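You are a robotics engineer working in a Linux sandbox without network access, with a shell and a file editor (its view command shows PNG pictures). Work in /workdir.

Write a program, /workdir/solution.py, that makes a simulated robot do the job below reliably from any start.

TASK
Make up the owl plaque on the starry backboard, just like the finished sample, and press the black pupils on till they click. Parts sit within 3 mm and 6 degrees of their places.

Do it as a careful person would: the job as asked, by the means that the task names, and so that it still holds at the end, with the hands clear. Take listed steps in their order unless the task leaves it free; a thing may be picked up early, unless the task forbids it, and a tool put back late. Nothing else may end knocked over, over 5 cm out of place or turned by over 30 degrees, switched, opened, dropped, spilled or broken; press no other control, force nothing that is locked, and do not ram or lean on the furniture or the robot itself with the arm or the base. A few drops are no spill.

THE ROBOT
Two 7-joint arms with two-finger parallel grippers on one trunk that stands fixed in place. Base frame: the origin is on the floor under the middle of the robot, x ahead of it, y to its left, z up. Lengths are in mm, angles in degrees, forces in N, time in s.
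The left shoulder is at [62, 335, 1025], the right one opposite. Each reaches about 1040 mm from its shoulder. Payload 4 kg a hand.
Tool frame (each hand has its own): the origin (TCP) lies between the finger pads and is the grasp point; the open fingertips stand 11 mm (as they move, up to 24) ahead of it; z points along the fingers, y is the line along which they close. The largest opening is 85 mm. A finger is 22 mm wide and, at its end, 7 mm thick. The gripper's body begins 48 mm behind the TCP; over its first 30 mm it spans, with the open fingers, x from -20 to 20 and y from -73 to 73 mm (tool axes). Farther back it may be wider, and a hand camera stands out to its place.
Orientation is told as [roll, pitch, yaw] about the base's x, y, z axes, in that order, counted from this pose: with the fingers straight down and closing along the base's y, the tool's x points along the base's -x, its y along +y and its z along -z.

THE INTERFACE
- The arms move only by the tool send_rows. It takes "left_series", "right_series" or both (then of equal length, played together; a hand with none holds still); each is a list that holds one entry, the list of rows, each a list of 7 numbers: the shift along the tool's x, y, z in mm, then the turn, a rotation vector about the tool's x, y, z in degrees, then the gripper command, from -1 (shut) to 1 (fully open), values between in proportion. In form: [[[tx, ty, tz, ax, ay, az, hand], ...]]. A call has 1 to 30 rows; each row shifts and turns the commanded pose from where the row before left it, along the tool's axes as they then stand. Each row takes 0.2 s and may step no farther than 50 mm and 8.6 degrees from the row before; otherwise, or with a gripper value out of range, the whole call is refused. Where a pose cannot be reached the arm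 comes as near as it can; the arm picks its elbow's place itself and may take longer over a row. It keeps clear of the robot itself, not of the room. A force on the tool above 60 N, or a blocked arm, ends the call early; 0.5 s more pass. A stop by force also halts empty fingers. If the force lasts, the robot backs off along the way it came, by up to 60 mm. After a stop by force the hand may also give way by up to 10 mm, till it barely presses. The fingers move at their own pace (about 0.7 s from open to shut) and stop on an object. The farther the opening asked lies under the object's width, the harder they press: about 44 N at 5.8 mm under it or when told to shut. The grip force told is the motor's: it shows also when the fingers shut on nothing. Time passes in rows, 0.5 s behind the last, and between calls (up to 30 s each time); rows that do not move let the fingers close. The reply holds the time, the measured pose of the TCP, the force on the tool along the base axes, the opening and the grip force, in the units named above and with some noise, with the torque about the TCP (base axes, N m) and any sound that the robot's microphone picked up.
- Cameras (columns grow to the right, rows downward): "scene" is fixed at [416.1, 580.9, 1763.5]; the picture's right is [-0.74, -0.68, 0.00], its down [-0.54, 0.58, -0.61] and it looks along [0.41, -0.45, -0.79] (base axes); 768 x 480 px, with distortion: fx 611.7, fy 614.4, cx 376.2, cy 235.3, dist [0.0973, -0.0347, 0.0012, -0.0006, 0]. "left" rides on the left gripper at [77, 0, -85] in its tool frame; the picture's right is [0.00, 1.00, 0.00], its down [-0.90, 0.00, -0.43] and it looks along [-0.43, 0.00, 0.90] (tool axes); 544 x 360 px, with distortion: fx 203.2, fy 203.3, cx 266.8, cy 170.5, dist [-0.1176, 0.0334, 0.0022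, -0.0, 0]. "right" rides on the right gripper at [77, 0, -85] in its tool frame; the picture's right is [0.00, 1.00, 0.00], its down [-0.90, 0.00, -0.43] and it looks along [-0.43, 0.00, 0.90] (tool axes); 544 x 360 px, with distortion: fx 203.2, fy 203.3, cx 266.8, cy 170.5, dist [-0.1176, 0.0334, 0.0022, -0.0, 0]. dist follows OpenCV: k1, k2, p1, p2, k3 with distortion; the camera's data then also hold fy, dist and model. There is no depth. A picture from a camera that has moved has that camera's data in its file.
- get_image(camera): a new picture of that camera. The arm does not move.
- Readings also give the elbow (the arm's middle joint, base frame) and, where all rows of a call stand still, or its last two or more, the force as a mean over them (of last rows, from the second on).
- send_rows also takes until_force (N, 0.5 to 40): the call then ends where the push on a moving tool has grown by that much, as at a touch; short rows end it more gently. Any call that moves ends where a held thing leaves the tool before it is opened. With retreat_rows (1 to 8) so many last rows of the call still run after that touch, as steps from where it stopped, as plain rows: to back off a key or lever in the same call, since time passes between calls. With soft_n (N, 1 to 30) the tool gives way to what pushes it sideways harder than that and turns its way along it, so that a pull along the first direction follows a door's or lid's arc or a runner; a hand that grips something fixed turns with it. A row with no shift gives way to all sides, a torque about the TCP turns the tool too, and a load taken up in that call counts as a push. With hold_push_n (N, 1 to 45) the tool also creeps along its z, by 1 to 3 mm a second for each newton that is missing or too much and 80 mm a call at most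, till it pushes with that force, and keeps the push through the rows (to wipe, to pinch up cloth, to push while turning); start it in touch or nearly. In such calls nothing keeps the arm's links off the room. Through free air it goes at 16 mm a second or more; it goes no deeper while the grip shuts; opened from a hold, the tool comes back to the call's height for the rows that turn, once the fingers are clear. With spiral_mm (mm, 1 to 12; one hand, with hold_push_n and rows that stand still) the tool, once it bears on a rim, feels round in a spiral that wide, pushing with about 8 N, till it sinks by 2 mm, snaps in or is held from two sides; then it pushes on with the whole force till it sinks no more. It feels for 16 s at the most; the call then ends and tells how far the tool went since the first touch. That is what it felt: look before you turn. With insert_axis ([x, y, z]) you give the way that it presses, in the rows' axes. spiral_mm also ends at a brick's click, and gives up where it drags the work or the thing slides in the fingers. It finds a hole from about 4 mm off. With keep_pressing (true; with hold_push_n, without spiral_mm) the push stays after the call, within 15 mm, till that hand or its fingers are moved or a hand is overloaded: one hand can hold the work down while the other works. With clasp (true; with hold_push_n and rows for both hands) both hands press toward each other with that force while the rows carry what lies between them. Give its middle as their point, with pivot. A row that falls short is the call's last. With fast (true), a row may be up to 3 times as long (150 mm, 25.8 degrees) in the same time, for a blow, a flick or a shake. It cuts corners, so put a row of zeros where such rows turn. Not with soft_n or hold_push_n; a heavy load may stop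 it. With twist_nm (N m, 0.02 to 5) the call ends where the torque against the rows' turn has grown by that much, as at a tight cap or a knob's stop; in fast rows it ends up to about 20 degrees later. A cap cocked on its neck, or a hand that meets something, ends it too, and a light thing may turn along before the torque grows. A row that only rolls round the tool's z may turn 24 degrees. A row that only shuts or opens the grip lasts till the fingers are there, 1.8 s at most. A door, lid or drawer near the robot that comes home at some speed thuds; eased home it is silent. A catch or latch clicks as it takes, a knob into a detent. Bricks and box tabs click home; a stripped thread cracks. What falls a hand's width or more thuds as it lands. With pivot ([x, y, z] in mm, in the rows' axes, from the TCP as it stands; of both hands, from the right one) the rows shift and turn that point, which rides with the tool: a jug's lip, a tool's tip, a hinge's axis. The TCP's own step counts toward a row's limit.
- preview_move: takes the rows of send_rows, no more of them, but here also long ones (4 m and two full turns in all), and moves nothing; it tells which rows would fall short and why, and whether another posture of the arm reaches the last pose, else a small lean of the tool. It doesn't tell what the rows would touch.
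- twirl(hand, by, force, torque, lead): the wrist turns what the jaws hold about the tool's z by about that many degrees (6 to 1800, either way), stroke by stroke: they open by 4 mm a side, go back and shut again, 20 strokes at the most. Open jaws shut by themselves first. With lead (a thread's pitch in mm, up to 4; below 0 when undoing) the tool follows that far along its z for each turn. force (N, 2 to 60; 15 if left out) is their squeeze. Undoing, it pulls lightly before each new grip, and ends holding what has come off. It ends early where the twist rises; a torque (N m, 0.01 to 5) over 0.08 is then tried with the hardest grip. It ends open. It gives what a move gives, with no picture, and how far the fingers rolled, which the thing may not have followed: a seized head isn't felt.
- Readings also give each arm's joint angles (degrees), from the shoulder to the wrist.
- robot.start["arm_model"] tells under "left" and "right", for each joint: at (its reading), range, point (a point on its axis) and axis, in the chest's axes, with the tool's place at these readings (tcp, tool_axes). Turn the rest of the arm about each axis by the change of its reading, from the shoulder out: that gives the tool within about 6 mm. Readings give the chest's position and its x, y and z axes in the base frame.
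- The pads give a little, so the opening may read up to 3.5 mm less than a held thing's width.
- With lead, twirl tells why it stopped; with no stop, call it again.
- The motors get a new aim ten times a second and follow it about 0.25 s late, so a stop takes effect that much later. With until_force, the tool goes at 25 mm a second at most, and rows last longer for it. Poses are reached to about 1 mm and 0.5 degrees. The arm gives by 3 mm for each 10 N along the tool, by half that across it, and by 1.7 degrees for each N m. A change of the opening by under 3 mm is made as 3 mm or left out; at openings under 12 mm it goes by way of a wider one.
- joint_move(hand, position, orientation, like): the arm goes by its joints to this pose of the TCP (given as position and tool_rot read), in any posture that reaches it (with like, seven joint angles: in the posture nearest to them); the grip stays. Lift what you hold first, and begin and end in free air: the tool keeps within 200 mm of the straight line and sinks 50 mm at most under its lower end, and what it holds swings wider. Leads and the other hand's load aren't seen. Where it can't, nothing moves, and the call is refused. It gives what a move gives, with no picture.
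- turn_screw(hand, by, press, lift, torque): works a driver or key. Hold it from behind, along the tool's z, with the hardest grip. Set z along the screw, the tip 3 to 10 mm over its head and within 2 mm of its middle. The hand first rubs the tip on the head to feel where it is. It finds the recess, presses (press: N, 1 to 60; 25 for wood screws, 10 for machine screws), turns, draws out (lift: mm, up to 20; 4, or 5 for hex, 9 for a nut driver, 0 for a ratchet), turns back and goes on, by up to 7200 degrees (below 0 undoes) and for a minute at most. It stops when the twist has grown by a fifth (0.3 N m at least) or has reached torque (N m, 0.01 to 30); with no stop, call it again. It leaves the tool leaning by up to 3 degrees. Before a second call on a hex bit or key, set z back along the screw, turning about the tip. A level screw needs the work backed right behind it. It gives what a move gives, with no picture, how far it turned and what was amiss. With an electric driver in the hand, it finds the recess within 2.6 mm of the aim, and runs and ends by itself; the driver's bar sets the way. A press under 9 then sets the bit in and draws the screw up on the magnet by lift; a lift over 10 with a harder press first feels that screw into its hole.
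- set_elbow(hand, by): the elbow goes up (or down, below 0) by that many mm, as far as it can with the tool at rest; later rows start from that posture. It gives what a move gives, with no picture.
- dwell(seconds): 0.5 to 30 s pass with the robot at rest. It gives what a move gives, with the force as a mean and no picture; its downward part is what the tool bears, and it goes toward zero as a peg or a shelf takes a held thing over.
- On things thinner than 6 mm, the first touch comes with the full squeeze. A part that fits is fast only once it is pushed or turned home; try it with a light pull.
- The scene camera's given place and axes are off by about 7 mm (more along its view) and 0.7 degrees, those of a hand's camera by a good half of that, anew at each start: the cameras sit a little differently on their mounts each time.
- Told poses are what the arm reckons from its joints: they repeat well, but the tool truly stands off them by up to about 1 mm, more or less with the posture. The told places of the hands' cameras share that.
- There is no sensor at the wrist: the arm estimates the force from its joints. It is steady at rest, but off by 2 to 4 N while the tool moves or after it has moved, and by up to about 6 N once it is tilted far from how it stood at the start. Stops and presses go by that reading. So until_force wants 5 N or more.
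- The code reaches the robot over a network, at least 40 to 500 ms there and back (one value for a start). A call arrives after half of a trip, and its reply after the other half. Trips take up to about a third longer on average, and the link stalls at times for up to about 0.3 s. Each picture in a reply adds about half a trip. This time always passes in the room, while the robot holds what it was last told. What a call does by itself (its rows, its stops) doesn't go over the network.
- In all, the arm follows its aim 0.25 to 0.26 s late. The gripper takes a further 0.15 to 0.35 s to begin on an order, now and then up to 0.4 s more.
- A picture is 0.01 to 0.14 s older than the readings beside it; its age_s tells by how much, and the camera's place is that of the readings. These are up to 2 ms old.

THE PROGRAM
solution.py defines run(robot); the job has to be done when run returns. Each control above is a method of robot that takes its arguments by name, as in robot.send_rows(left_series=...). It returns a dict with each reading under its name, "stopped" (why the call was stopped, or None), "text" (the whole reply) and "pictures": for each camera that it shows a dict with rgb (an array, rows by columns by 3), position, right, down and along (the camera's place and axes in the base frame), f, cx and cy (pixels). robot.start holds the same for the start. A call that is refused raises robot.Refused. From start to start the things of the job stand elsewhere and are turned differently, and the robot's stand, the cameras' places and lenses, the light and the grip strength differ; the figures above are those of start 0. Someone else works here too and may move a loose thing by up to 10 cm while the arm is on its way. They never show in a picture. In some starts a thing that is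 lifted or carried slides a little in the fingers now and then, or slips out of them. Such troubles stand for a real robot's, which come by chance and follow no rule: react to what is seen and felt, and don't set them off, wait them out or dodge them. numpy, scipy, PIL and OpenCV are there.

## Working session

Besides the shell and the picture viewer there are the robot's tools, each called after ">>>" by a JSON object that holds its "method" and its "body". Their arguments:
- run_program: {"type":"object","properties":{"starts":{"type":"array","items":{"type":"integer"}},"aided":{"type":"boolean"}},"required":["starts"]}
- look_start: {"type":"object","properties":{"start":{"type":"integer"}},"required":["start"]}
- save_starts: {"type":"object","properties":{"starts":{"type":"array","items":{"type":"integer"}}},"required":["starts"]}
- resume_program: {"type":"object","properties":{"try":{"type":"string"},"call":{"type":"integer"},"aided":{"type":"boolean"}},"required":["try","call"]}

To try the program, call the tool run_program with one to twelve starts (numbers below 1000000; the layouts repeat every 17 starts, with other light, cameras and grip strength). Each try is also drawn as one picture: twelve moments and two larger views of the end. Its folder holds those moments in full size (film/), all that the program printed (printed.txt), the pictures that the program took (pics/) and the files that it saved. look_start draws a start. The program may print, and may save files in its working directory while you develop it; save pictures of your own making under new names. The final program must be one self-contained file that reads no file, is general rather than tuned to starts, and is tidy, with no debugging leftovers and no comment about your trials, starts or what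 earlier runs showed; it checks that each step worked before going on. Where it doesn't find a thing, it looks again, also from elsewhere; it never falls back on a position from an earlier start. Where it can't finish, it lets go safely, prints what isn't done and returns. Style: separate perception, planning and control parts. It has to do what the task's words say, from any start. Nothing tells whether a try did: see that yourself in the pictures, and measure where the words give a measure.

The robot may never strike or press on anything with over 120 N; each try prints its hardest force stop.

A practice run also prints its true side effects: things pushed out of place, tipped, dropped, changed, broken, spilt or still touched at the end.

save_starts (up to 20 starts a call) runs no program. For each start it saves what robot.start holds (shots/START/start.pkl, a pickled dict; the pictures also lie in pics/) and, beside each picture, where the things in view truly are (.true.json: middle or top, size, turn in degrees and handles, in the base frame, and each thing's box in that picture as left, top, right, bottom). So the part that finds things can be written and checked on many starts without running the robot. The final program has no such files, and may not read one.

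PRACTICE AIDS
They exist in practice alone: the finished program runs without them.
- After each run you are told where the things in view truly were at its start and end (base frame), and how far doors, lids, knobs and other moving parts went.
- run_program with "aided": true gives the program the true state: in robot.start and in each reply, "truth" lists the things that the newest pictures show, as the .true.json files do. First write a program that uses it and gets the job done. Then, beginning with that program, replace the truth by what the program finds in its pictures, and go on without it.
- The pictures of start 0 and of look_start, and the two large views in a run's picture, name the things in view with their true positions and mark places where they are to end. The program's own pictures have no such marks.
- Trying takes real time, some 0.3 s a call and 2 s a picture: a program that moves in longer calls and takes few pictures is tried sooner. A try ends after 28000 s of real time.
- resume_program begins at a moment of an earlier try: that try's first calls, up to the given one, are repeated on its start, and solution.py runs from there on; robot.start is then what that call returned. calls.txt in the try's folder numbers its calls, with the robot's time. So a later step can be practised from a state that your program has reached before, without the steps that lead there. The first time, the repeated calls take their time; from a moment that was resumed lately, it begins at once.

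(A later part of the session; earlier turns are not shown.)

```bash
cd /workdir; cat src/c_planning.py
```

```text
# ======================================================================================
# Planning: what lies where, what the arms reach, which grip to take and which way to go
# ======================================================================================

WORK_RADIUS = 1000.0
TIP_CLEARANCE = 1.3
OPEN_EXTRA = (16.0, 10.0, 5.0)
RELEASE_EXTRA = 6.0
SHALLOW_PINCH = 6.5
LEAST_ENGAGEMENT = 6.0
LOOK_HEIGHT = 55.0
TILT_COSTS = {0: 0.0, 8: 0.3, 16: 1.1, 24: 2.6, 30: 4.0, -8: 0.8, -16: 2.5}
REGRIP_COST = 3.0
RELEASE_LEANS = [*product((0, -16, 16, 33, 50, 66), (0,)), *product((0, 25), (-45, -22, 22, 45))]
AIM_ERROR = 0.8
CATCH_RADIUS = 1.0
PUSH_OPENINGS = {WING: 13, BODY: 20, HEART: 16, BEAK: 11, EYE: 16}


@dataclass(eq=False)
class Part:
    """A loose part."""
    kind: Kind
    pose: np.ndarray

    @property
    def askew(self):
        """Whether it lies otherwise than flat and upright on the cloth."""
        return self.pose[2, 3] > 2.5 or lean_of(self.pose) > 6


class Scene:
    """What is known of the table: the loose parts, the places whose parts are on their pegs, the parts
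    that have left the pose they were last seen in, and the tool poses of grips that have failed."""

    def __init__(self):
        self.board = None
        self.loose = []
        self.seated = []
        self.lost = []
        self.botched = []
        self.bare = Raster(8.0)
        self.clutter = Raster(8.0)

    def goal(self, place):
        return self.board @ place.pose

    def plaque(self):
        """Each seated part as (kind, pose)."""
        return [(place.kind, self.goal(place)) for place in self.seated]

    def things(self, without=None):
        """Each known thing as (kind, pose)."""
        board = [] if self.board is None else [(BOARD, self.board)]
        return board + self.plaque() + [(part.kind, part.pose) for part in self.loose if part is not without]

    def relief(self, margin, without=None):
        """The height of the known things, widened by a margin."""
        solids = [apply(pose, solid) for kind, pose in self.things(without)
                  for solid in kind.solids + [at_height(*peg) for peg in kind.pegs]]
        raster = Raster(1.0)
        for corners in sorted(solids, key=lambda corners: corners[:, 2].max()):
            raster.paint(hull(corners[:, :2]), corners[:, 2].max())
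        return raster.grown(margin)

    def on_table(self, pose):
        cloth = hull(self.bare.centres()[self.bare.values > 0])
        return norm(pose[:2, 3]) < WORK_RADIUS and depth_in(cloth, [pose[:2, 3]])[0] > 0

    def is_free(self, pose):
        return self.on_table(pose) and self.relief(2).at(pose[:3, 3]) == 0

    def bears(self, kind, pose, relief):
        """Whether a part can rest at a pose: on the table, on low things, neither sunk in them nor afloat."""
        points = apply(pose, np.vstack([kind.skin, kind.footprint]))
        known, clutter = relief.at(points), self.clutter.at(points)
        sunk = np.percentile(points[:, 2] - known, 20) < -3
        afloat = (points[:, 2] - np.maximum(known, clutter)).min() > 5
        return not (sunk or afloat) and np.median(clutter) <= 30 and self.on_table(pose)

    def lose(self, part):
        self.loose.remove(part)
        self.lost.append(part)

    def unseat(self, place):
        self.seated.remove(place)
        self.lost.append(Part(place.kind, self.goal(place)))

    def sits_at(self, place, pose):
        """Whether a part at this pose is on the pegs of a place, though maybe not all the way down."""
        offset = inv(self.goal(place)) @ pose
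        turned = abs(wrap(yaw_of(offset), place.kind.period)) if place.kind.period else 0
        return (norm(offset[:2, 3]) < 2.5 and turned < 5 and -4 < offset[2, 3] < place.peg_length - 1.5
                and lean_of(offset) < 9)

    def add(self, kind, pose):
        """Enters a part that was missing, as seated if it has come to lie on its pegs."""
        for place in self.open_places():
            if place.kind is kind and self.sits_at(place, pose):
                self.seated.append(place)
                return
        part = Part(kind, pose)
        self.loose.append(part if part.askew else Part(kind, levelled(pose, 0)))

    def open_places(self):
        """The empty places that can be filled now."""
        names = {place.name for place in self.seated}
        return [place for place in PLACES if place not in self.seated and names.issuperset(place.needs)]

    def room(self, without=None):
        """How far the bare cloth stretches all round each point."""
        free = (self.bare.values > 0) & (self.relief(4, without).at(self.bare.centres()) == 0)
        return Raster(self.bare.cell, cv2.distanceTransform(np.uint8(free), cv2.DIST_L2, 5) * self.bare.cell)

    def parts(self, kind):
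        return [part for part in self.loose if part.kind is kind]

    def missing(self, kind):
        """How many parts of a kind are neither seated nor known to lie somewhere."""
        return sum(place.kind is kind and place not in self.seated for place in PLACES) - len(self.parts(kind))


class Reach:
    """What one arm reaches in comfort, judged by where its wrist comes to lie."""
    UPPER_ARM, FOREARM, HAND = 420.7, 314.4, 309.5
    STRETCHED = 729.0

    def __init__(self, shoulder):
        self.shoulder = shoulder

    def to_wrist(self, tool):
        return tool[:3, 3] - self.HAND * tool[:3, 2] - self.shoulder

    def bearing(self, position):
        return np.degrees(np.arctan2(position[1] - self.shoulder[1], position[0] - self.shoulder[0]))

    def winding(self, tool):
        """How far the hand is turned from having its camera on the far side."""
        return wrap(heading_and_tilt(tool)[0] - self.bearing(tool[:3, 3]))

    def strain(self, tool):
        """A cost for an awkward pose; infinite for one out of reach."""
        wrist = self.to_wrist(tool)
        length, winding = norm(wrist), abs(self.winding(tool))
        if not 300 < length < 718 or winding > 140:
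            return np.inf
        droop = np.arccos((length ** 2 + self.FOREARM ** 2 - self.UPPER_ARM ** 2) / (2 * length * self.FOREARM))
        pitch = np.arcsin(wrist[2] / length) - droop
        forearm = np.r_[wrist[:2] / norm(wrist[:2]) * np.cos(pitch), np.sin(pitch)]
        bend = np.degrees(np.arccos(forearm @ tool[:3, 2]))
        if not 26 < bend < 110:
            return np.inf
        return ((max(length - 660, 0) / 55) ** 2 + (max(400 - length, 0) / 80) ** 2
                + (max(42 - bend, 0) / 12) ** 2 + (winding / 140) ** 4)

    def headroom(self, tool):
        """How far the tool can rise straight up."""
        wrist = self.to_wrist(tool)
        return max(np.sqrt(max(self.STRETCHED ** 2 - wrist[:2] @ wrist[:2], 0)) - wrist[2], 0)

    def working_strain(self, tool):
        """The strain of a pose that the hand also has to rise from."""
        return self.strain(tool) if self.headroom(tool) > LOOK_HEIGHT else np.inf


def cloud(xs, ys, zs, spacing):
    lines = [np.linspace(low, high, 2 + int((high - low) / spacing)) for low, high in (xs, ys)]
    return np.stack(np.meshgrid(*lines, zs), -1).reshape(-1, 3)


HAND_BODY = np.vstack([cloud((-20, 20), (-73, 73), (-48,), 10), cloud((-45, 45), (-75, 75), (-78,), 14),
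                       cloud((45, 100), (-35, 35), (-66, -100), 12), cloud((-48, 48), (-48, 48), (-130, -190), 16)])
WRIST = cloud((-70, 70), (-70, 70), np.arange(-380, -200, 20), 14)


@lru_cache(maxsize=512)
def hand_cloud(opening, closing_to=None):
    """Points on the underside of the hand; with closing_to, also on the pads' way there."""
    half, tip = opening / 2, fingertip(opening)
    inner = half if closing_to is None else closing_to / 2
    across = (-PAD_HALF_WIDTH, PAD_HALF_WIDTH)
    finger = np.vstack([cloud(across, (inner, half + PAD_THICKNESS), (fingertip(2 * inner), tip - 6), 3),
                        cloud(across, (half, half + 13), (tip - 16, tip - 28), 4),
                        cloud((-18, 18), (half, half + 30), (tip - 42,), 6)])
    return np.vstack([finger, finger * [1, -1, 1], HAND_BODY])


def intrusion(raster, tool, points):
    """How deep points of the tool dip into a height map; negative if they stay over it."""
    world = apply(tool, points)
    return (raster.at(world) - world[:, 2]).max()


@dataclass(eq=False)
class Hold:
    """One way for one arm to hold a part: the tool's pose in the part's frame."""
    side: str
    width: float
    tool: np.ndarray
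    cost: float


def holds_for(grips, sides):
    """Each grip, either way round, at each tilt. A tilted pad grips near its lower corner."""
    for side, grip, turn, tilt in product(sides, grips, (90, -90), TILT_COSTS):
        tool = tool_pose((0, 0, 0), grip.angle + turn, tilt)
        low_side = -1 if tilt >= 0 else 1
        inset = min(PAD_HALF_WIDTH, 1.7 / np.tan(np.radians(abs(tilt) + 1e-3)))
        middle = frame(grip.x, grip.y, grip.height + TIP_CLEARANCE, grip.angle + turn)
        corner = apply(tool, (low_side * PAD_HALF_WIDTH, 0, fingertip(grip.width - 1)))
        tool[:3, 3] = apply(middle, (low_side * inset, 0, 0)) - corner
        yield Hold(side, grip.width, tool, grip.cost + TILT_COSTS[tilt])


def bite(tips, skin):
    """How pads that end at a pose would close on a part's skin: the tool's pose, the width, and a cost
    that grows where they meet it aslant, not opposite each other, off its middle or only with their rims."""
    points = apply(inv(tips), skin)
    inset = np.minimum(PAD_HALF_WIDTH - np.abs(points[:, 0]), -points[:, 2])
    touched, well_in = points[inset > 0], points[inset > 2.5]
    if len(well_in) < 4 or not 6 < np.ptp(touched[:, 1]) < 77:
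        return tips, 0.0, np.inf
    low, high = touched[:, 1].min(), touched[:, 1].max()
    slant = max(well_in[:, 1].min() - low, high - well_in[:, 1].max()) / 2.5
    near, far = (touched[np.abs(touched[:, 1] - end) < 0.8][:, ::2] for end in (low, high))
    skew = norm(np.max([near.min(axis=0) - far.max(axis=0), far.min(axis=0) - near.max(axis=0), (0, 0)], axis=0))
    depth = min(-near[:, 1].min(), -far[:, 1].min())
    cost = (25 * slant ** 2 + 3 * slant + 15 * skew / (high - low) + abs(points[:, 0].mean()) / 12
            + 0.6 * max(7 - depth, 0))
    tool = tips @ frame(0, (low + high) / 2, -fingertip(high - low - 1))
    return tool, high - low, cost if slant < 0.7 and skew < 0.4 * (high - low) else np.inf


@lru_cache
def leaning(tilt, roll):
    """The tool at the origin, leaning forward by tilt and sideways by roll."""
    return tool_pose((0, 0, 0), 0, tilt) @ twist([0, 0, 0, roll, 0, 0])


def flattest_release(kind, hold):
    """The lean of the tool that leaves a held part nearest to level, and a cost for what is left.

    A part that stays steep has to rest on the cloth when it is let go, or it may fall back on its flank.
    """
    upness = np.array([leaning(*lean)[2, :3] for lean in RELEASE_LEANS]) @ hold.tool[2, :3]
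    left = np.degrees(np.arccos(np.clip(upness if kind is PUPIL else np.abs(upness), -1, 1)))
    costs = left / 12 + np.abs(RELEASE_LEANS).sum(axis=1) / 50
    lean, cost = leaning(*RELEASE_LEANS[costs.argmin()]), costs.min()
    if left[costs.argmin()] > 30:
        fingers = apply(lean, hand_cloud(round(hold.width + RELEASE_EXTRA)))
        cost += max(apply(lean @ inv(hold.tool), kind.skin)[:, 2].min() - fingers[:, 2].min(), 0) / 2
    return lean, cost


def alike_poses(kind, pose):
    """The poses in which a part looks the same."""
    return [pose @ frame(yaw=yaw) for yaw in np.arange(0, 360, kind.period or 15)]


def next_aim(misses):
    """The offset from a seat that is likeliest to catch the pegs, once the part has missed them at others."""
    spots = np.array(list(product(np.linspace(-2.4, 2.4, 25), repeat=2)))
    chance = np.exp(-0.5 * (norm(spots, axis=1) / AIM_ERROR) ** 2)
    for miss in misses:
        chance *= 1 - 0.9 * np.exp(-(norm(spots - miss, axis=1) / CATCH_RADIUS) ** 4)
    catches = norm(spots[:, None] - spots[None], axis=2) < 0.7 * CATCH_RADIUS
    return spots[np.argmax(catches @ chance)]


@dataclass
class Seat:
    """The pose that a held part is to end in, and how far over it the fingers have to let go."""
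    place: Place
    pose: np.ndarray
    release: float


@dataclass
class Transfer:
    """A planned pick. A part that needs a second grip has a pose to stop over in; a rescue only lays it flat."""
    part: Part
    hold: Hold
    opening: float
    cost: float
    stopover: np.ndarray = None
    rescue: bool = False


def by_cost(transfer):
    return transfer.cost


class Planner:
    """Chooses grips and ways for the scene as it is known now, leaving out the part in question."""

    def __init__(self, scene, reaches, part=None):
        self.scene, self.reaches, self.part = scene, reaches, part

    @cached_property
    def close_relief(self):
        return self.scene.relief(1, self.part)

    @cached_property
    def wide_relief(self):
        return self.scene.relief(4, self.part)

    @cached_property
    def clutter(self):
        return self.scene.clutter.grown(8)

    @cached_property
    def room(self):
        return self.scene.room(self.part)

    def clutter_cost(self, tool, points):
        depth = intrusion(self.clutter, tool, points)
        return 0.0 if depth < 0 else 2 + min(depth, 100) / 25

    def pick_cost(self, hold, pose):
        """The cost of taking a part that lies at pose, and the opening to do it with."""
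        tool = pose @ hold.tool
        strain = self.reaches[hold.side].working_strain(tool)
        if strain < np.inf:
            strain += sum(1.5 for tried in self.scene.botched
                          if gap(tool, tried) < 8 and abs(tool[:3, 1] @ tried[:3, 1]) > 0.93)
            reliefs = self.wide_relief, self.close_relief, self.close_relief
            for squeeze, (extra, relief) in enumerate(zip(OPEN_EXTRA, reliefs)):
                opening = min(hold.width + extra, FULL_OPENING)
                points = hand_cloud(opening, hold.width)
                if intrusion(relief, tool, points) < 0:
                    return strain + 1.5 * squeeze ** 2 + self.clutter_cost(tool, points), opening
        return np.inf, FULL_OPENING

    def release_height(self, hold, pose):
        """How far over pose the part has to be let go, for the fingers to miss its neighbours."""
        points = hand_cloud(min(hold.width + RELEASE_EXTRA, FULL_OPENING), hold.width)
        depth = intrusion(self.close_relief, pose @ hold.tool, points)
        return depth + TIP_CLEARANCE if depth > 0.3 else 0.0

    def seat_cost(self, hold, place, pose):
        tool = pose @ hold.tool
        strain = self.reaches[hold.side].working_strain(tool)
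        if strain == np.inf:
            return np.inf
        height = self.release_height(hold, pose)
        if height > 0 and place.peg_length - height < LEAST_ENGAGEMENT:
            return np.inf
        return strain + height / 4 + self.clutter_cost(tool, HAND_BODY)

    def best_seat(self, hold, place):
        """The cost of seating a part held this way, and which of its alike poses to aim for."""
        poses = alike_poses(place.kind, self.scene.goal(place))
        return min(((self.seat_cost(hold, place, pose), pose) for pose in poses), key=by_first)

    def transfer(self, place, favoured):
        """The cheapest way to bring the part to a place, or None. favoured(hold) prices a change of plan."""
        if self.part.askew:
            return self.rescue(favoured)
        kind = self.part.kind
        seats, known, picks = {}, {}, []
        for hold in holds_for(kind.grips, self.reaches):
            key = hold if kind.period else (hold.side, hold.cost)
            if key not in known:
                known[key] = self.best_seat(hold, place)[0]
            seats[hold] = known[key]
            cost, opening = self.pick_cost(hold, self.part.pose)
            picks.append(Transfer(self.part, hold, opening, cost + hold.cost + favoured(hold)))
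        best = min((replace(pick, cost=pick.cost + seats[pick.hold]) for pick in picks), key=by_cost)
        firsts = {pick.hold: pick for pick in sorted(picks, key=by_cost)[:6]}
        seconds = sorted(seats, key=lambda hold: seats[hold] + hold.cost)[:6]
        seconds = {hold: seats[hold] + hold.cost + REGRIP_COST for hold in seconds}
        if min(map(by_cost, picks)) + min(seconds.values()) < best.cost:
            cost, hold, stopover = self.stopover({hold: pick.cost for hold, pick in firsts.items()}, seconds)
            if cost < best.cost:
                best = replace(firsts[hold], cost=cost, stopover=stopover)
        if best.cost < np.inf:
            return best
        return self.rescue(favoured) if min(map(by_cost, picks)) == np.inf else None

    def pinches(self):
        """Holds all over the part, upright or square to it, shallow or as deep as the things round it allow."""
        pose = self.part.pose
        skin = apply(pose, self.part.kind.skin)
        bases = [np.eye(4), pose] if 6 < lean_of(pose) < STEEP else [np.eye(4)]
        depths = (np.inf, SHALLOW_PINCH) if lean_of(pose) > STEEP else (np.inf,)
        for base, heading, tilt in product(bases, np.arange(0, 180, 7.5), (0, -16, 16)):
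            axes = base @ tool_pose((0, 0, 0), heading, tilt)
            x, _, z = apply(inv(axes), skin).T
            for middle, depth, extra in product(np.linspace(x.min(), x.max(), 11)[1:-1], depths, OPEN_EXTRA[1:]):
                between_pads = z[np.abs(x - middle) < PAD_HALF_WIDTH]
                tips = axes @ frame(middle, 0, min(between_pads.max(), between_pads.min() + depth))
                tool, width, _ = bite(tips, skin)
                if width:
                    blocked = intrusion(self.close_relief, tool, hand_cloud(round(width + extra), round(width)))
                    tool, width, cost = bite(raised(tips, max(blocked + TIP_CLEARANCE, 0)), skin)
                    for side, turn in product(self.reaches, (0, 180)) if cost < np.inf else ():
                        yield Hold(side, width, inv(pose) @ tool @ frame(yaw=turn), cost + abs(tilt) / 30)

    def rescue(self, favoured):
        """The cheapest way to take a part that lies awkwardly and lay it flatter on the cloth, or None."""
        priced = [(hold.cost + flattest_release(self.part.kind, hold)[1], hold) for hold in self.pinches()]
        best = None
        for price, hold in sorted(priced, key=by_first):
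            if best is not None and price > best.cost:
                break
            cost, opening = self.pick_cost(hold, self.part.pose)
            cost += price + favoured(hold)
            if cost < (np.inf if best is None else best.cost):
                best = Transfer(self.part, hold, opening, cost, rescue=True)
        return best

    def landing(self, hold):
        """The tool's poses, upright and leaning, to let a rescued part go in, just over a free spot; or None."""
        kind, reach = self.part.kind, self.reaches[hold.side]
        skin = apply(inv(hold.tool), kind.skin)
        points = np.vstack([hand_cloud(hold.width + RELEASE_EXTRA), skin])
        stances = [frame(*-apply(lean, skin).mean(axis=0)[:2], TIP_CLEARANCE - apply(lean, points)[:, 2].min()) @ lean
                   for lean in (leaning(0, 0), flattest_release(kind, hold)[0])]
        options = []
        for spot, winding in product(self.room.spots_over(kind.radius + 12), range(-120, 121, 30)):
            tools = [frame(*spot, 0, reach.bearing(spot) + winding) @ stance for stance in stances]
            far_out = max(spot[0] - 550, 0) + gap(tools[0], self.part.pose)
            cramped = max(kind.radius + 35 - self.room.at(spot), 0)
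            options.append((sum(map(reach.working_strain, tools)) + far_out / 200 + cramped / 8, tools))
        for cost, tools in sorted(options, key=by_first):
            if cost < np.inf and all(intrusion(raster, tool, np.vstack([points, WRIST])) < 0
                                     for tool in tools for raster in (self.wide_relief, self.clutter)):
                return tools
        return None

    def push(self, place):
        """The easiest way to set the fingertips on a seated part, on both sides of its pegs."""
        kind = place.kind
        grip = Grip(0, 0, 90 if kind is BEAK else 0, PUSH_OPENINGS.get(kind, 0), height=kind.height)
        pose = self.scene.goal(place)

        def cost(hold):
            tool, points = pose @ hold.tool, hand_cloud(hold.width)
            blocked = max(intrusion(self.close_relief, tool, points), 0)
            return hold.cost + self.reaches[hold.side].working_strain(tool) + blocked + self.clutter_cost(tool, points)

        return min(holds_for([grip], self.reaches), key=cost)

    def stopover(self, firsts, seconds):
        """A free pose on the table where one of the first holds can hand the part to one of the second.

        Both map holds to their costs. It gives the whole cost, the first hold and the pose.
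        """
        spots = self.room.spots_over(20)
        detours = norm(spots - self.part.pose[:2, 3], axis=1) + norm(spots - self.scene.board[:2, 3], axis=1)
        options = []
        for index, yaw in product(np.argsort(detours + np.maximum(spots[:, 0] - 550, 0))[:200], range(0, 360, 30)):
            pose = frame(*spots[index], 0, yaw)
            margin = self.room.at(apply(pose, self.part.kind.footprint)).min()
            if margin > 12:
                options.append((detours[index] / 1000 + max(30 - margin, 0) / 12, pose))
        priced = []
        for cost, pose in sorted(options, key=by_first)[:600]:
            costs = [{h: price + self.reaches[h.side].working_strain(pose @ h.tool) for h, price in holds.items()}
                     for holds in (firsts, seconds)]
            first, second = (min(prices, key=prices.get) for prices in costs)
            priced.append((cost + costs[0][first] + costs[1][second], cost, first, second, pose))
        best = (np.inf, None, None)
        for _, cost, first, second, pose in sorted(priced, key=by_first)[:40]:
            cost += firsts[first] + seconds[second] + sum(self.pick_cost(h, pose)[0] for h in (first, second))
            if cost < best[0]:
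                best = (cost, first, pose)
        return best

    def route(self, side, start, goal, turn, points):
        """The upper corners of the lowest clear way from start to goal, for a tool made of points.

        Where a straight way would overstretch the arm, it bends toward the robot.
        """
        reach = self.reaches[side]
        allowed = max(-5, *(intrusion(self.clutter, end, points) + 5 for end in (start, goal)))
        longest = max(reach.STRETCHED, *(norm(reach.to_wrist(end)) for end in (start, goal))) + 2
        obstacles = Raster(1.0, np.maximum(self.wide_relief.values, THICKNESS))
        lowest = min(start[2, 3], goal[2, 3])
        ways = []
        for bend, floor in product((0, 80, 160), np.arange(lowest, max(lowest + 1, 270), 4)):
            first, last = (raised(end, np.clip(floor - end[2, 3], 0, reach.headroom(end))) for end in (start, goal))
            middle = frame(-bend) @ blend(first, last, turn, 0.5)
            tools = between(first, middle, turn / 2, 6, 3) + between(middle, last, turn / 2, 6, 3)
            if max(norm(reach.to_wrist(tool)) for tool in tools) > longest and ways:
                continue
            worst = max(max(intrusion(obstacles, tool, points) + 7, norm(reach.to_wrist(tool)) - longest,
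                            (intrusion(self.clutter, tool, points) - allowed) / 10) for tool in tools)
            ways.append((worst, [first, middle, last] if bend else [first, last]))
            if worst <= 0:
                break
        return min(ways, key=by_first)[1]

    def viewpoint(self, side, target, winding, height):
        """A pose from which the hand's camera sees a target, drawn toward the shoulder till it is in reach."""
        reach = self.reaches[side]
        bearing = reach.bearing(target)
        for back, tilt in product(range(0, 400, 15), (0, 12, 24) if abs(winding) < 50 else (0,)):
            under = apply(frame(*target[:2], 0, bearing), (-back, 0, 0))
            tool = tool_pose(under + [0, 0, height], bearing + winding, tilt)
            tool[:2, 3] -= tool[:2, 0] * 45 + tool[:2, 2] * height
            while intrusion(self.clutter, tool, hand_cloud(FULL_OPENING)) > -15:
                tool = raised(tool, 20)
            if reach.strain(tool) < 1.5:
                return tool
        return None


def other_turning(start, goal, turn):
    """The rotation vector that is left between two poses, once the heading has changed by turn."""
    return untwist(inv(frame(yaw=turn) @ start) @ goal)[3:]


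def blend(start, goal, turn, share):
    """The pose a share of the way from start to goal, the heading changing by turn."""
    pose = frame(yaw=share * turn) @ start @ twist([0, 0, 0, *(share * other_turning(start, goal, turn))])
    pose[:3, 3] = (1 - share) * start[:3, 3] + share * goal[:3, 3]
    return pose


def between(start, goal, turn, shift_step, turn_step):
    """Poses from start to goal, in steps no longer than those given."""
    shift, turning = norm(goal[:3, 3] - start[:3, 3]), abs(turn) + norm(other_turning(start, goal, turn))
    count = int(max(shift / shift_step, turning / turn_step)) + 1
    return [blend(start, goal, turn, share) for share in np.linspace(0, 1, count + 1)]
```

```bash
cd /workdir; cat src/d_control.py
```

```text
# ======================================================================================
# Control: one arm with its gripper and camera
# ======================================================================================

USUAL_TABLE_HEIGHT = 760.0
TOUCH_FORCE = 6.0
GIVE = 1.2  # mm for each N, with the arm stretched out
REST = (380, 480, 290)
RESTING_JOINTS = [-25, 7, 0, 98, 0, 75, 25]


class Setback(Exception):
    """A step did not work; it may be tried again."""


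@dataclass
class Load:
    """A part in the fingers: the planned hold, the part's pose in the tool's frame and the opening."""
    part: Part
    hold: Hold
    pose: np.ndarray
    width: float
    slipped: bool = False

    @property
    def actual_hold(self):
        return Hold(self.hold.side, self.width, inv(self.pose), 0)


class Arm:
    """Moves one arm. Its poses count z from the table's top, whose height it finds by touch."""

    def __init__(self, robot, side):
        self.robot, self.side = robot, side
        self.outward = 1 if side == "left" else -1
        self.reply = robot.start
        self.table_height = USUAL_TABLE_HEIGHT
        self.command = 1.0
        self.load = None
        self.heard_click = False
        self.fell_short = False
        self.resting_pose = tool_pose(np.multiply(REST, (1, self.outward, 1)), 0)
        self.told_mount = inv(self.told_pose) @ camera_pose(robot.start["pictures"][side])
        self.mount = self.told_mount
        self.shoulder = np.add(robot.start["chest position"], robot.start["arm_model"][side]["point"][1])

    def read(self, name):
        return self.reply[f"{self.side}_{name}"]

    @property
    def told_pose(self):
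        pose = np.eye(4)
        pose[:3, :3] = Rotation.from_euler("xyz", self.read("tool_rot"), degrees=True).as_matrix() * [-1, 1, -1]
        pose[:3, 3] = self.read("position")
        return pose

    @property
    def pose(self):
        return raised(self.told_pose, -self.table_height)

    @property
    def opening(self):
        return self.read("grip_width")

    @property
    def holding(self):
        return self.load is not None and not self.load.slipped and self.opening > self.load.width / 2

    @property
    def shoulder_flipped(self):
        return abs(self.read("joint angles")[0]) > 90

    @property
    def tangled(self):
        """Whether the arm is in a posture that keeps it from its goals: a flipped shoulder or wrist, say."""
        return self.fell_short or self.shoulder_flipped or self.read("joint angles")[5] < 0

    @property
    def load_pose(self):
        return self.pose @ self.load.pose

    @property
    def reach(self):
        return Reach(self.shoulder - [0, 0, self.table_height])

    def turn_to(self, goal):
        """The change of heading to a goal that keeps the last joint off its stops."""
        by_joint = -self.outward * self.read("joint angles")[6]
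        winding = by_joint + wrap(self.reach.winding(self.pose) - by_joint)
        bearing_change = self.reach.bearing(goal[:3, 3]) - self.reach.bearing(self.pose[:3, 3])
        return self.reach.winding(goal) - winding + bearing_change

    def order(self, control, **arguments):
        try:
            self.reply = control(**arguments)
        except self.robot.Refused as refusal:
            raise Setback(f"the {self.side} arm refused a move: {refusal}") from refusal

    def follow(self, poses, **options):
        """Goes through poses, the first being where the tool is. Tells whether something stopped it."""
        rows = [[*map(float, untwist(inv(a) @ b)), self.command] for a, b in zip(poses, poses[1:])]
        for first in range(0, len(rows), 30):
            self.order(self.robot.send_rows, **{f"{self.side}_series": [rows[first:first + 30]]}, **options)
            self.heard_click |= any(word in str(self.reply.get("heard")) for word in ("snap", "click"))
            if self.load and (not self.holding or "left the tool" in str(self.reply["stopped"])):
                self.load.slipped = True
                raise Setback(f"the {self.load.part.kind.name} slipped out of the fingers")
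            if self.reply["stopped"]:
                return True
        return False

    def glide(self, poses):
        """Goes through poses in free air."""
        if self.follow(poses):
            raise Setback(f"the {self.side} arm was stopped: {self.reply['stopped']}")
        if norm(self.pose[:3, 3] - poses[-1][:3, 3]) > 12:
            self.fell_short = True
            raise Setback(f"the {self.side} arm fell short of its goal")

    def move(self, *goals, step=40.0):
        """Goes through free air, in straight lines from goal to goal."""
        poses = [self.pose]
        for goal in goals:
            turn = self.turn_to(goal) - (self.turn_to(poses[-1]) if len(poses) > 1 else 0)
            poses += between(poses[-1], goal, turn, step, 8)[1:] + [goal]
        self.glide(poses)

    def rise(self, height, step=20.0):
        goal = raised(self.pose, min(height, self.reach.headroom(self.pose)))
        self.glide(between(self.pose, goal, 0, step, 8) + [goal])

    def untangle(self):
        """Rises well clear of the table, and goes to rest by the joints. A shoulder flips back best at rest."""
        self.fell_short = False
        for _ in range(4):
            wanting = REST[2] - self.pose[2, 3]
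            if wanting > 15:
                self.follow(between(self.pose, raised(self.pose, min(wanting, 100)), 0, 20, 8))
        if self.shoulder_flipped:
            self.follow(between(self.pose, self.resting_pose, self.turn_to(self.resting_pose), 40, 8))
        position = raised(self.resting_pose, self.table_height)[:3, 3].tolist()
        self.order(self.robot.joint_move, hand=self.side, position=position, orientation=[0, 0, 180],
                   like=RESTING_JOINTS)

    def settle(self, goal, tolerance=0.3):
        """Nudges the tool till its fingertips stand over a goal, against the friction of the joints."""
        for attempt in range(8):
            miss = apply(goal, (0, 0, 20)) - apply(self.pose, (0, 0, 20))
            twisted = abs(wrap(heading_and_tilt(goal)[0] - heading_and_tilt(self.pose)[0]))
            if max(norm(miss[:2]), abs(miss[2]) / 3, twisted / 1.5) < tolerance + 0.05 * attempt:
                return
            self.move(goal, step=15)

    def lower(self, depth, force=TOUCH_FORCE, step=2.5):
        """Goes straight down by depth at the most, and leaves no push behind. Tells whether it touched."""
        goal = raised(self.pose, -depth)
        if self.follow(between(self.pose, goal, 0, step, 8), until_force=force):
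            return True
        held_back = self.pose[2, 3] - goal[2, 3]
        if held_back > 2:
            self.follow([self.pose, raised(self.pose, held_back)])
        return held_back > 2

    def press(self, way, force):
        """Goes down a way and on against the arm's give, till it pushes with a force."""
        self.lower(max(way, 0) + 2 + GIVE * force, force, step=2)

    def aim_grip(self, opening):
        """Sets the opening that the fingers go to during the next rows."""
        self.command = float(np.clip(2 * opening / FULL_OPENING - 1, -1, 1))

    def grip(self, opening):
        self.aim_grip(opening)
        self.follow([self.pose, self.pose])

    def shoot(self):
        return self.robot.get_image(camera=self.side)["pictures"][self.side], self.opening

    def view(self, shot):
        picture, opening = shot
        tool = raised(camera_pose(picture) @ inv(self.told_mount), -self.table_height)
        return View(picture, tool, self.mount, opening)

    def look(self):
        return self.view(self.shoot())
```

```bash
cd /workdir; cat src/e_job.py
```

```text
# ======================================================================================
# The job
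# ======================================================================================

SURVEY_HEIGHT = 280.0
SURVEY_STATIONS = [(500, 130, 0), (610, 130, 8), (720, 130, 18), (720, 400, 18), (610, 400, 8), (500, 400, 0)]
CALIBRATION_VIEWS = [(0, 130), (-80, 110), (0, 70), (80, 110)]
INSPECTION_VIEWS = [(-80, 110), (0, 130), (80, 110)]
SURE_SCORE = 0.45
FOUND_SCORE = 0.6
AMID_CLUTTER_SCORE = 0.88
BOARD_SPREAD = (3, 3, 0.6, 0.15, 0.15, 1.5)
GRIPPED_SPREAD = (1.5, 0.7, 0.4, 0.2, 0.2, 4)
HELD_SPREAD = (0.5, 0.2, 0.3, 0.3, 0.6, 0.5)
SLID_SPREAD = (4, 0.3, 2, 0.5, 6, 1)
ASKEW_SPREAD = (1, 1, 0.3, 0.3, 0.3, 1)
SEATED_SPREAD = (0.4, 0.4, 4, 1.5, 1.5, 2)
SEATING_FORCES = (12, 18)
CLICKING_FORCES = (14, 20, 26, 32)
HOME_GAP = 1.3
ATTEMPTS = 8


class Job:
    def __init__(self, robot):
        self.arms = {side: Arm(robot, side) for side in ("left", "right")}
        self.scene = Scene()
        self.resting = set()
        self.vacated = []
        self.home = set()

    # ---- Moving about ----

    def planner(self, part=None):
        return Planner(self.scene, {side: arm.reach for side, arm in self.arms.items()}, part)

    def travel(self, arm, goal):
        """Takes a hand to a goal, once the other one is out of the way."""
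        for other in self.arms.values():
            if other is not arm:
                self.rest(other)
        self.resting.discard(arm.side)
        self.go(arm, goal)

    def go(self, arm, goal):
        """Takes a hand, open unless it holds a part, to a goal over everything in its way."""
        load = arm.load
        points = hand_cloud(arm.opening if load else FULL_OPENING)
        if load:
            kind = load.part.kind
            points = np.vstack([points, apply(load.pose, np.vstack([kind.footprint, kind.skin[::5]]))])
        else:
            arm.aim_grip(FULL_OPENING)
            if arm.tangled:
                arm.untangle()
        corners = self.planner(load and load.part).route(arm.side, arm.pose, goal, arm.turn_to(goal), points)
        arm.move(*corners, goal, step=25 if load else 40)

    def rest(self, arm):
        if arm.side not in self.resting:
            self.go(arm, arm.resting_pose)
            self.resting.add(arm.side)

    def arm_for(self, pose):
        """The arm to look at a pose with: the nearer one, or the one at work if it is near enough."""
        return min(self.arms.values(), key=lambda arm: -arm.outward * pose[1, 3] + 200 * (arm.side in self.resting))

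    def tour(self, arm, target, stations):
        """Views of a target pose from each (winding, height) that is in reach."""
        for winding, height in stations:
            tool = self.planner().viewpoint(arm.side, target[:3, 3], winding, height)
            if tool is not None:
                self.travel(arm, tool)
                yield arm.look()

    # ---- Getting to know the table ----

    def survey(self):
        """Pictures of the whole table, each with the arm that took it."""
        shots = []
        for arm, (x, y, tilt) in product(self.arms.values(), SURVEY_STATIONS):
            self.travel(arm, tool_pose((x, arm.outward * y, SURVEY_HEIGHT), 0, tilt))
            shots.append((arm, arm.shoot()))
        return shots

    def prepare(self):
        """Finds the backboard, calibrates both cameras on it and maps the table."""
        for arm in self.arms.values():
            arm.rise(max(SURVEY_HEIGHT - arm.pose[2, 3], 0))
        for arm in sorted(self.arms.values(), key=lambda arm: -arm.outward * arm.pose[1, 3]):
            self.rest(arm)
        shots = self.survey()
        views = [arm.view(shot) for arm, shot in shots]
        boards = agreed_sightings(views, BOARD)
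        if not boards:
            raise Setback("the backboard is not in sight")
        self.scene.board = boards[0].pose
        self.scene.bare, self.scene.clutter = map_clutter(views, [(BOARD, self.scene.board)])
        for arm in reversed(self.arms.values()):
            self.feel_table(arm)
            self.calibrate(arm)
        self.take_stock([arm.view(shot) for arm, shot in shots])

    def take_stock(self, views):
        """Takes the best sightings for the parts that are missing, the large parts first, and maps the rest."""
        scene = self.scene
        for kind in KINDS:
            for sighting in agreed_sightings(views, kind) if scene.missing(kind) else []:
                refuted = any(part.kind is kind and gap(part.pose, sighting.pose) < 20 for part in self.vacated)
                if scene.missing(kind) and sighting.score > 0.3 and scene.is_free(sighting.pose) and not refuted:
                    scene.loose.append(Part(kind, sighting.pose))
        scene.bare, scene.clutter = map_clutter(views, scene.things())

    def feel_table(self, arm):
        """Finds the table's height with the shut fingertips, on bare cloth near the backboard."""
        tools = [tool_pose((*spot, 70), arm.reach.bearing(spot)) for spot in self.scene.room().spots_over(45)]
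        tools.sort(key=lambda tool: gap(tool, self.scene.board) + 200 * arm.reach.strain(tool))
        for tool in tools[:16:4]:
            self.travel(arm, tool)
            if arm.look().share_of("cloth", EYE, levelled(arm.pose, 0)) < 0.95:
                continue
            arm.grip(0)
            arm.lower(22, step=5)
            touched = arm.lower(50, force=5, step=2)
            if touched:
                arm.table_height += apply(arm.pose, (0, 0, fingertip(0)))[2]
            arm.rise(60)
            if touched:
                return
        raise Setback("there is no bare place to feel the table")

    def calibrate(self, arm):
        """Finds how the hand's camera really sits, from views of the stars."""
        for _ in range(3):
            views = list(self.tour(arm, self.scene.board, CALIBRATION_VIEWS))
            found = [(view, board) for view, board in zip(views, map(recognise_board, views)) if board is not None]
            if found:
                self.scene.board = levelled(found[-1][1], 0)
            if len(found) >= 3:
                mount, board, misfit = calibrate(*zip(*found))
                if misfit < 0.8:
                    arm.mount, self.scene.board = mount, board
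                    return
        raise Setback(f"the {arm.side} camera could not be calibrated")

    # ---- Keeping up with the table ----

    def notice(self, view, wanted):
        """Updates the loose parts in a close view. The wanted part counts as lost unless it is seen."""
        scene = self.scene
        if wanted.askew:
            sighting = fit([view], wanted.kind, wanted.pose, ASKEW_SPREAD, frame(*wanted.pose[:3, 3]))
            wanted.pose = sighting.pose
            if sighting.score < 0.35:
                scene.lose(wanted)
        for kind in KINDS:
            shown = [part for part in scene.loose if part.kind is kind and not part.askew and (
                part is wanted or view.share_seen(kind, part.pose) > 0.9 and gap(part.pose, view.camera) < 200)]
            sightings = [s for s in detect(view, kind) if s.score > SURE_SCORE] if shown else []
            for part in shown:
                near = [s for s in sightings if gap(s.pose, part.pose) < 15]
                if near:
                    part.pose = levelled(near[0].pose, 0)
                elif part is wanted or view.share_of("cloth", kind, part.pose) > 0.4:
                    scene.lose(part)

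    def sight(self, kind, near):
        """Sightings of a part that is not yet known, from three sides round a pose; the likeliest first."""
        scene = self.scene
        views = list(self.tour(self.arm_for(near), levelled(near, 0), INSPECTION_VIEWS))
        if gap(near, scene.board) < 200 and not any(map(self.track_board, reversed(views))):
            any(map(self.refind_board, views))
        things, relief = scene.things(), scene.relief(0)
        return [sighting for sighting in locate([view.unexplained(things) for view in views], kind, near, relief)
                if sighting.score > (AMID_CLUTTER_SCORE if scene.clutter.at(sighting.pose[:3, 3]) else FOUND_SCORE)
                and scene.bears(kind, sighting.pose, relief)
                and not any(other is kind and gap(pose, sighting.pose) < 12 for other, pose in things)]

    def search(self, kind, near):
        """Looks for a missing part round a pose, and more closely if it shows up far from there."""
        sightings = self.sight(kind, near)
        if sightings and gap(sightings[0].pose, near) > 70:
            sightings = self.sight(kind, sightings[0].pose)
        if sightings:
            self.scene.add(kind, sightings[0].pose)

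    def find_lost(self):
        """Looks for each part that has left its pose, since it may lie in the way."""
        while self.scene.lost:
            part = self.scene.lost.pop()
            self.vacated.append(part)
            if self.scene.missing(part.kind):
                self.search(part.kind, part.pose)

    def find_anywhere(self, kind):
        """Looks for a missing part on the backboard, and then all over the table."""
        self.search(kind, self.scene.board)
        if self.scene.missing(kind):
            self.take_stock([arm.view(shot) for arm, shot in self.survey()])
        if self.scene.missing(kind):
            raise Setback(f"no {kind.name} is in sight")

    def track_board(self, view):
        """Updates the backboard's pose from a view, if it is about where it was. Tells whether it is."""
        sighting = fit([view.behind(self.scene.plaque())], BOARD, self.scene.board, BOARD_SPREAD)
        if sighting.score > 0.55:
            self.scene.board = sighting.pose
        return sighting.score > 0.55

    def refind_board(self, view):
        """Updates the backboard's pose from a view, wherever it has gone. Tells whether the view shows it."""
        board = recognise_board(view)
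        if board is not None:
            self.scene.board = levelled(board, 0)
        return board is not None

    def find_board(self, arm):
        """Looks for a backboard that has been moved, and gives a view of it."""
        arm.rise(40)
        for view in self.tour(arm, self.scene.board, CALIBRATION_VIEWS):
            if self.refind_board(view):
                return view
        raise Setback("the backboard is not where it was")

    # ---- Taking a part ----

    def plan(self, place, current):
        """The best transfer of a loose part of the right kind: first one that lies askew, as it may be in the way."""
        def favoured(part, hold):
            kept = current is not None and current.part is part and self.hovers(part, hold)
            return (0 if kept else 0.7) + (0.3 if hold.side in self.resting else 0)

        parts = self.scene.parts(place.kind)
        options = [self.planner(part).transfer(place, partial(favoured, part)) for part in parts]
        if not any(options):
            for part in parts:
                self.scene.lose(part)
            raise Setback(f"there is no {place.kind.name} that can be taken")
        return min(filter(None, options), key=lambda transfer: (not transfer.part.askew, transfer.cost))

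    def hovers(self, part, hold):
        """Whether a hand hangs over a part, about ready for a hold."""
        step = untwist(inv(self.arms[hold.side].pose) @ raised(part.pose @ hold.tool, LOOK_HEIGHT))
        return norm(step[:3]) < 20 and norm(step[3:]) < 7

    def approach(self, place):
        """Plans, goes over the part and looks, till the plan holds for what is seen there."""
        transfer = None
        for _ in range(5):
            earlier, transfer = transfer, self.plan(place, transfer)
            arm, part = self.arms[transfer.hold.side], transfer.part
            if earlier is not None and earlier.part is part and self.hovers(part, transfer.hold):
                return arm, transfer
            self.travel(arm, raised(part.pose @ transfer.hold.tool, LOOK_HEIGHT))
            self.notice(arm.look(), part)
            if part not in self.scene.loose:
                break
        raise Setback(f"the {place.kind.name} is not where it was seen")

    def pick(self, arm, transfer):
        """Grips a part, and sees how it sits in the fingers. After a failure the part has to be found anew."""
        part, hold = transfer.part, transfer.hold
        tool = part.pose @ hold.tool
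        try:
            self.close_on(arm, tool, transfer)
            exact = transfer.stopover is None and not transfer.rescue
            pose = self.see_grip(arm.look(), part, hold) if exact else inv(arm.pose) @ part.pose
        except Setback:
            self.scene.botched.append(tool)
            self.scene.lose(part)
            raise
        arm.load = Load(part, hold, pose, arm.opening)

    @staticmethod
    def close_on(arm, tool, transfer):
        """Lowers the open fingers to a pose round a part, and shuts them."""
        name, width = transfer.part.kind.name, transfer.hold.width
        arm.aim_grip(transfer.opening)
        arm.move(raised(tool, 18), step=10)
        arm.settle(raised(tool, 18), tolerance=0.6)
        touched = arm.lower(arm.pose[2, 3] - tool[2, 3], step=3)
        height = arm.pose[2, 3] - tool[2, 3]
        if touched and height > (3.5 if transfer.rescue else 2):
            raise Setback(f"the fingers met something over the {name}")
        if abs(height) > 0.6 and not (touched and transfer.rescue):
            arm.move(tool)
        arm.grip(0)
        if not max(width - 5, 2) < arm.opening < width + (7 if transfer.rescue else 2.5):
            raise Setback(f"the grip on the {name} is {arm.opening:.0f} mm wide")

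    @staticmethod
    def see_grip(view, part, hold):
        """The pose in the tool's frame of a part that the fingers have just centred."""
        jaws = frame(*view.tool[:2, 3], 0, heading_and_tilt(view.tool)[0])
        off_centre = (inv(jaws) @ part.pose @ hold.tool)[1, 3]
        centred = jaws @ frame(y=-off_centre) @ inv(jaws) @ part.pose
        sighting = fit([view], part.kind, centred, GRIPPED_SPREAD, jaws, (4, 2.5, 1.5, 1.5))
        if sighting.score < SURE_SCORE:
            raise Setback(f"the {part.kind.name} does not sit in the fingers as planned")
        return inv(view.tool) @ sighting.pose

    @staticmethod
    def check_grip(view, load):
        """Updates a held part's pose, which may have slid in the fingers on the way."""
        kind, start, axes = load.part.kind, view.tool @ load.pose, view.tool @ frame(z=load.pose[2, 3])
        kept = fit([view], kind, start, HELD_SPREAD, axes, (4, 2.5, 1.5, 1.5))
        slid = fit([view], kind, start, SLID_SPREAD, axes, (10, 8, 6, 4, 2.5, 1.5, 1.5))
        sighting = slid if slid.score > kept.score + 0.15 else kept
        if sighting.score < SURE_SCORE:
            raise Setback(f"the {kind.name} has slid in the fingers")
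        load.pose = inv(view.tool) @ sighting.pose

    # ---- Putting a part down ----

    def carry(self, arm, pose):
        self.travel(arm, pose @ inv(arm.load.pose))

    @staticmethod
    def let_go(arm):
        """Opens a little, and leaves straight upward."""
        arm.load = None
        arm.grip(min(arm.opening + 1 + RELEASE_EXTRA, FULL_OPENING))
        arm.rise(20, step=7)
        arm.aim_grip(FULL_OPENING)
        arm.rise(LOOK_HEIGHT - 20, step=10)

    def set_down(self, arm, pose):
        self.carry(arm, raised(pose, 18))
        arm.press(18, TOUCH_FORCE)
        arm.load.part.pose = levelled(arm.load_pose, 0)
        self.let_go(arm)

    def lay_flat(self, arm):
        """Leans a rescued part toward level just over the cloth, lets it go and draws the fingers back."""
        part = arm.load.part
        tools = self.planner(part).landing(arm.load.actual_hold)
        if tools is None:
            raise Setback(f"there is no room to lay the {part.kind.name} down")
        upright, leaned = tools
        self.travel(arm, raised(upright, 25))
        arm.move(raised(leaned, 20), step=15)
        arm.lower(arm.pose[2, 3] - leaned[2, 3])
        part.pose = arm.load_pose
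        arm.load = None
        self.scene.loose.remove(part)
        arm.grip(arm.opening + 1 + RELEASE_EXTRA)
        arm.move(raised(leaned @ frame(z=-22), 2), step=5)
        arm.move(raised(leaned @ frame(z=-22), 25), raised(upright, 50))
        self.search(part.kind, part.pose)
        if any(other.askew for other in self.scene.parts(part.kind)):
            self.scene.bare.paint(oval(*part.pose[:2, 3], part.kind.radius), 0)

    def line_up(self, arm, place):
        """Brings a held part over its pegs, and finds its seat by one picture of both."""
        load = arm.load
        for _ in range(3):
            cost, goal = self.planner(load.part).best_seat(load.actual_hold, place)
            if cost == np.inf:
                raise Setback(f"the {place.name} cannot be seated with this grip")
            turn = inv(self.scene.goal(place)) @ goal
            self.carry(arm, raised(goal, place.peg_length + 5))
            view = arm.look()
            self.check_grip(view, load)
            if self.track_board(view.behind([(load.part.kind, view.tool @ load.pose)])):
                goal = self.scene.goal(place) @ turn
                return Seat(place, goal, self.planner(load.part).release_height(load.actual_hold, goal))
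            self.find_board(arm)
        raise Setback("the backboard does not stay in place")

    @staticmethod
    def offset(arm, seat):
        """Where a held part is, from its seat."""
        return arm.load_pose[:3, 3] - seat.pose[:3, 3]

    def push_down(self, arm, seat, force):
        """Pushes a held part toward its seat, as far as the fingers may follow. Gives its offset."""
        if seat.release:
            arm.lower(self.offset(arm, seat)[2] - seat.release, force, step=2)
        else:
            arm.press(self.offset(arm, seat)[2], force)
        return self.offset(arm, seat)

    def engage(self, arm, seat, misses):
        """Lowers a held part lightly till it takes its pegs. Each miss is noted, and shifts the next aim."""
        peg_length = seat.place.peg_length
        for _ in range(3):
            arm.settle(frame(*next_aim(misses), peg_length + 2.5) @ seat.pose @ inv(arm.load.pose))
            offset = self.push_down(arm, seat, TOUCH_FORCE)
            if offset[2] < peg_length - 1.2:
                return True
            misses.append(offset[:2])
            arm.rise(3)
        return False

    def drive(self, arm, seat):
        """Pushes an engaged part ever harder till it is down or clicks. Tells whether it stayed on its pegs."""
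        snaps = seat.place.kind is PUPIL
        start = offset = self.offset(arm, seat)
        for force in CLICKING_FORCES if snaps else SEATING_FORCES:
            if arm.heard_click if snaps else offset[2] < seat.release + HOME_GAP:
                break
            offset = self.push_down(arm, seat, force)
            jammed, skidded = offset[2] > seat.place.peg_length - 2.5, norm((offset - start)[:2]) > 2.5
            if (jammed or skidded) and not (snaps and arm.heard_click):
                arm.rise(seat.place.peg_length + 3 - offset[2], step=5)
                return False
        return True

    def seat(self, arm, place):
        """Puts a held part on its pegs, looking again whenever a few tries have failed."""
        misses = []
        for _ in range(4):
            seat = self.line_up(arm, place)
            arm.heard_click = False
            if self.engage(arm, seat, misses) and self.drive(arm, seat):
                down = arm.heard_click if place.kind is PUPIL else self.offset(arm, seat)[2] < HOME_GAP
                self.scene.loose.remove(arm.load.part)
                self.scene.seated.append(place)
                self.let_go(arm)
                if self.verify(arm, place) < 3.5 and down:
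                    self.home.add(place)
                return
        raise Setback(f"the {place.name} would not go on the pegs")

    def height_seen(self, view, place):
        """How far over its place a view shows a part to sit on its pegs; None if it does not show it there."""
        goal = self.scene.goal(place)
        view = view.behind([(kind, pose) for kind, pose in self.scene.plaque() if pose[2, 3] > goal[2, 3] + 4])
        sightings = [fit([view], place.kind.plugged, raised(goal, height), SEATED_SPREAD)
                     for height in np.arange(0, place.peg_length - 1, 6)]
        best = max(sightings, key=by_score)
        if best.score > SURE_SCORE and self.scene.sits_at(place, best.pose):
            return best.pose[2, 3] - goal[2, 3]
        return None

    def verify(self, arm, place):
        """Checks by a picture that a part has stayed on its pegs. Gives its height over its place."""
        view = arm.look()
        if not self.track_board(view):
            view = self.find_board(arm)
        height = self.height_seen(view, place)
        if height is None:
            self.scene.unseat(place)
            raise Setback(f"the {place.name} cannot be seen on the pegs")
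        return height

    def push_home(self, place):
        """Presses a part that is on its pegs with the fingertips, till it is felt to be down or clicks."""
        hold = self.planner().push(place)
        arm = self.arms[hold.side]
        self.travel(arm, raised(self.scene.goal(place) @ hold.tool, LOOK_HEIGHT))
        self.verify(arm, place)
        tool = raised(self.scene.goal(place) @ hold.tool, -TIP_CLEARANCE)
        arm.grip(hold.width)
        arm.move(raised(tool, place.peg_length + 3), step=10)
        arm.settle(raised(tool, place.peg_length + 3), tolerance=0.6)
        arm.heard_click = False
        for force in TOUCH_FORCE, *(CLICKING_FORCES if place.kind is PUPIL else SEATING_FORCES):
            arm.press(arm.pose[2, 3] - tool[2, 3], force)
            down = arm.pose[2, 3] - tool[2, 3] < HOME_GAP + 0.5
            if arm.heard_click if place.kind is PUPIL else down:
                break
        arm.rise(place.peg_length + 3, step=7)
        self.let_go(arm)
        self.verify(arm, place)
        if not (down or arm.heard_click):
            raise Setback(f"the {place.name} would not go all the way down")
        self.home.add(place)

    def inspect(self):
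        """Looks over the whole plaque. A part that no view shows on its pegs counts as lost."""
        scene = self.scene
        unseen = list(scene.seated)
        for view in self.tour(self.arm_for(scene.board), scene.board, CALIBRATION_VIEWS):
            self.track_board(view)
            unseen = [place for place in unseen if self.height_seen(view, place) is None]
            if not unseen:
                return
        for place in unseen:
            scene.unseat(place)
            self.home.discard(place)
        raise Setback(f"not seen on the plaque: {', '.join(place.name for place in unseen)}")

    # ---- The whole ----

    def fill(self, place):
        """Brings a part to a place, with a change of grip on the way where one is needed."""
        for _ in range(8):
            arm, transfer = self.approach(place)
            self.pick(arm, transfer)
            if transfer.stopover is not None:
                self.set_down(arm, transfer.stopover)
            elif transfer.rescue:
                self.lay_flat(arm)
                self.inspect()
            else:
                return self.seat(arm, place)
        raise Setback(f"no grip will do for the {place.name}")

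    def free_hand(self, arm):
        """Gets a hand empty and clear: a part that it still holds is laid on bare cloth."""
        load = arm.load
        if arm.holding:
            arm.rise(20)
            spot = self.planner(load.part).stopover({load.hold: 0}, {load.hold: 0})[2]
            self.set_down(arm, load.part.pose if spot is None else spot)
            return self.scene.lose(load.part)
        if load:
            load.part.pose = levelled(arm.load_pose, 0)
            self.scene.lose(load.part)
        if arm.side not in self.resting:
            self.let_go(arm)

    def attempt(self, step, *arguments):
        """Does a step. After a setback it frees the hands and gives False."""
        try:
            step(*arguments)
            return True
        except Setback as setback:
            print(f"Setback: {setback}.")
        for arm in [*self.arms.values()] * 2:
            try:
                if arm.load or arm.command < 1:
                    self.free_hand(arm)
            except Setback as setback:
                print(f"Setback: {setback}.")
        return False

    def advance(self, place):
        """Takes the next step that a place needs."""
        if self.scene.lost:
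            self.find_lost()
        elif place in self.scene.seated:
            self.push_home(place)
        elif self.scene.parts(place.kind):
            self.fill(place)
        else:
            self.find_anywhere(place.kind)

    def assemble(self):
        """Works through the places in order, the pupils last; one that keeps failing waits for the others."""
        failures = Counter()
        while True:
            due = [place for place in [*self.scene.seated, *self.scene.open_places()]
                   if place not in self.home and failures[place] < ATTEMPTS]
            if not due:
                return
            place = min(due, key=lambda p: (p.kind is PUPIL, failures[p] // 3))
            failures[place] += not self.attempt(self.advance, place)


def run(robot):
    job = Job(robot)
    if any(job.attempt(job.prepare) for _ in range(3)):
        job.assemble()
        if not job.attempt(job.inspect):
            job.assemble()
    for arm in job.arms.values():
        job.attempt(job.rest, arm)
    undone = [place.name for place in PLACES if place not in job.home]
    print(f"Not done: {', '.join(undone)}." if undone else "The owl plaque is complete.")
```

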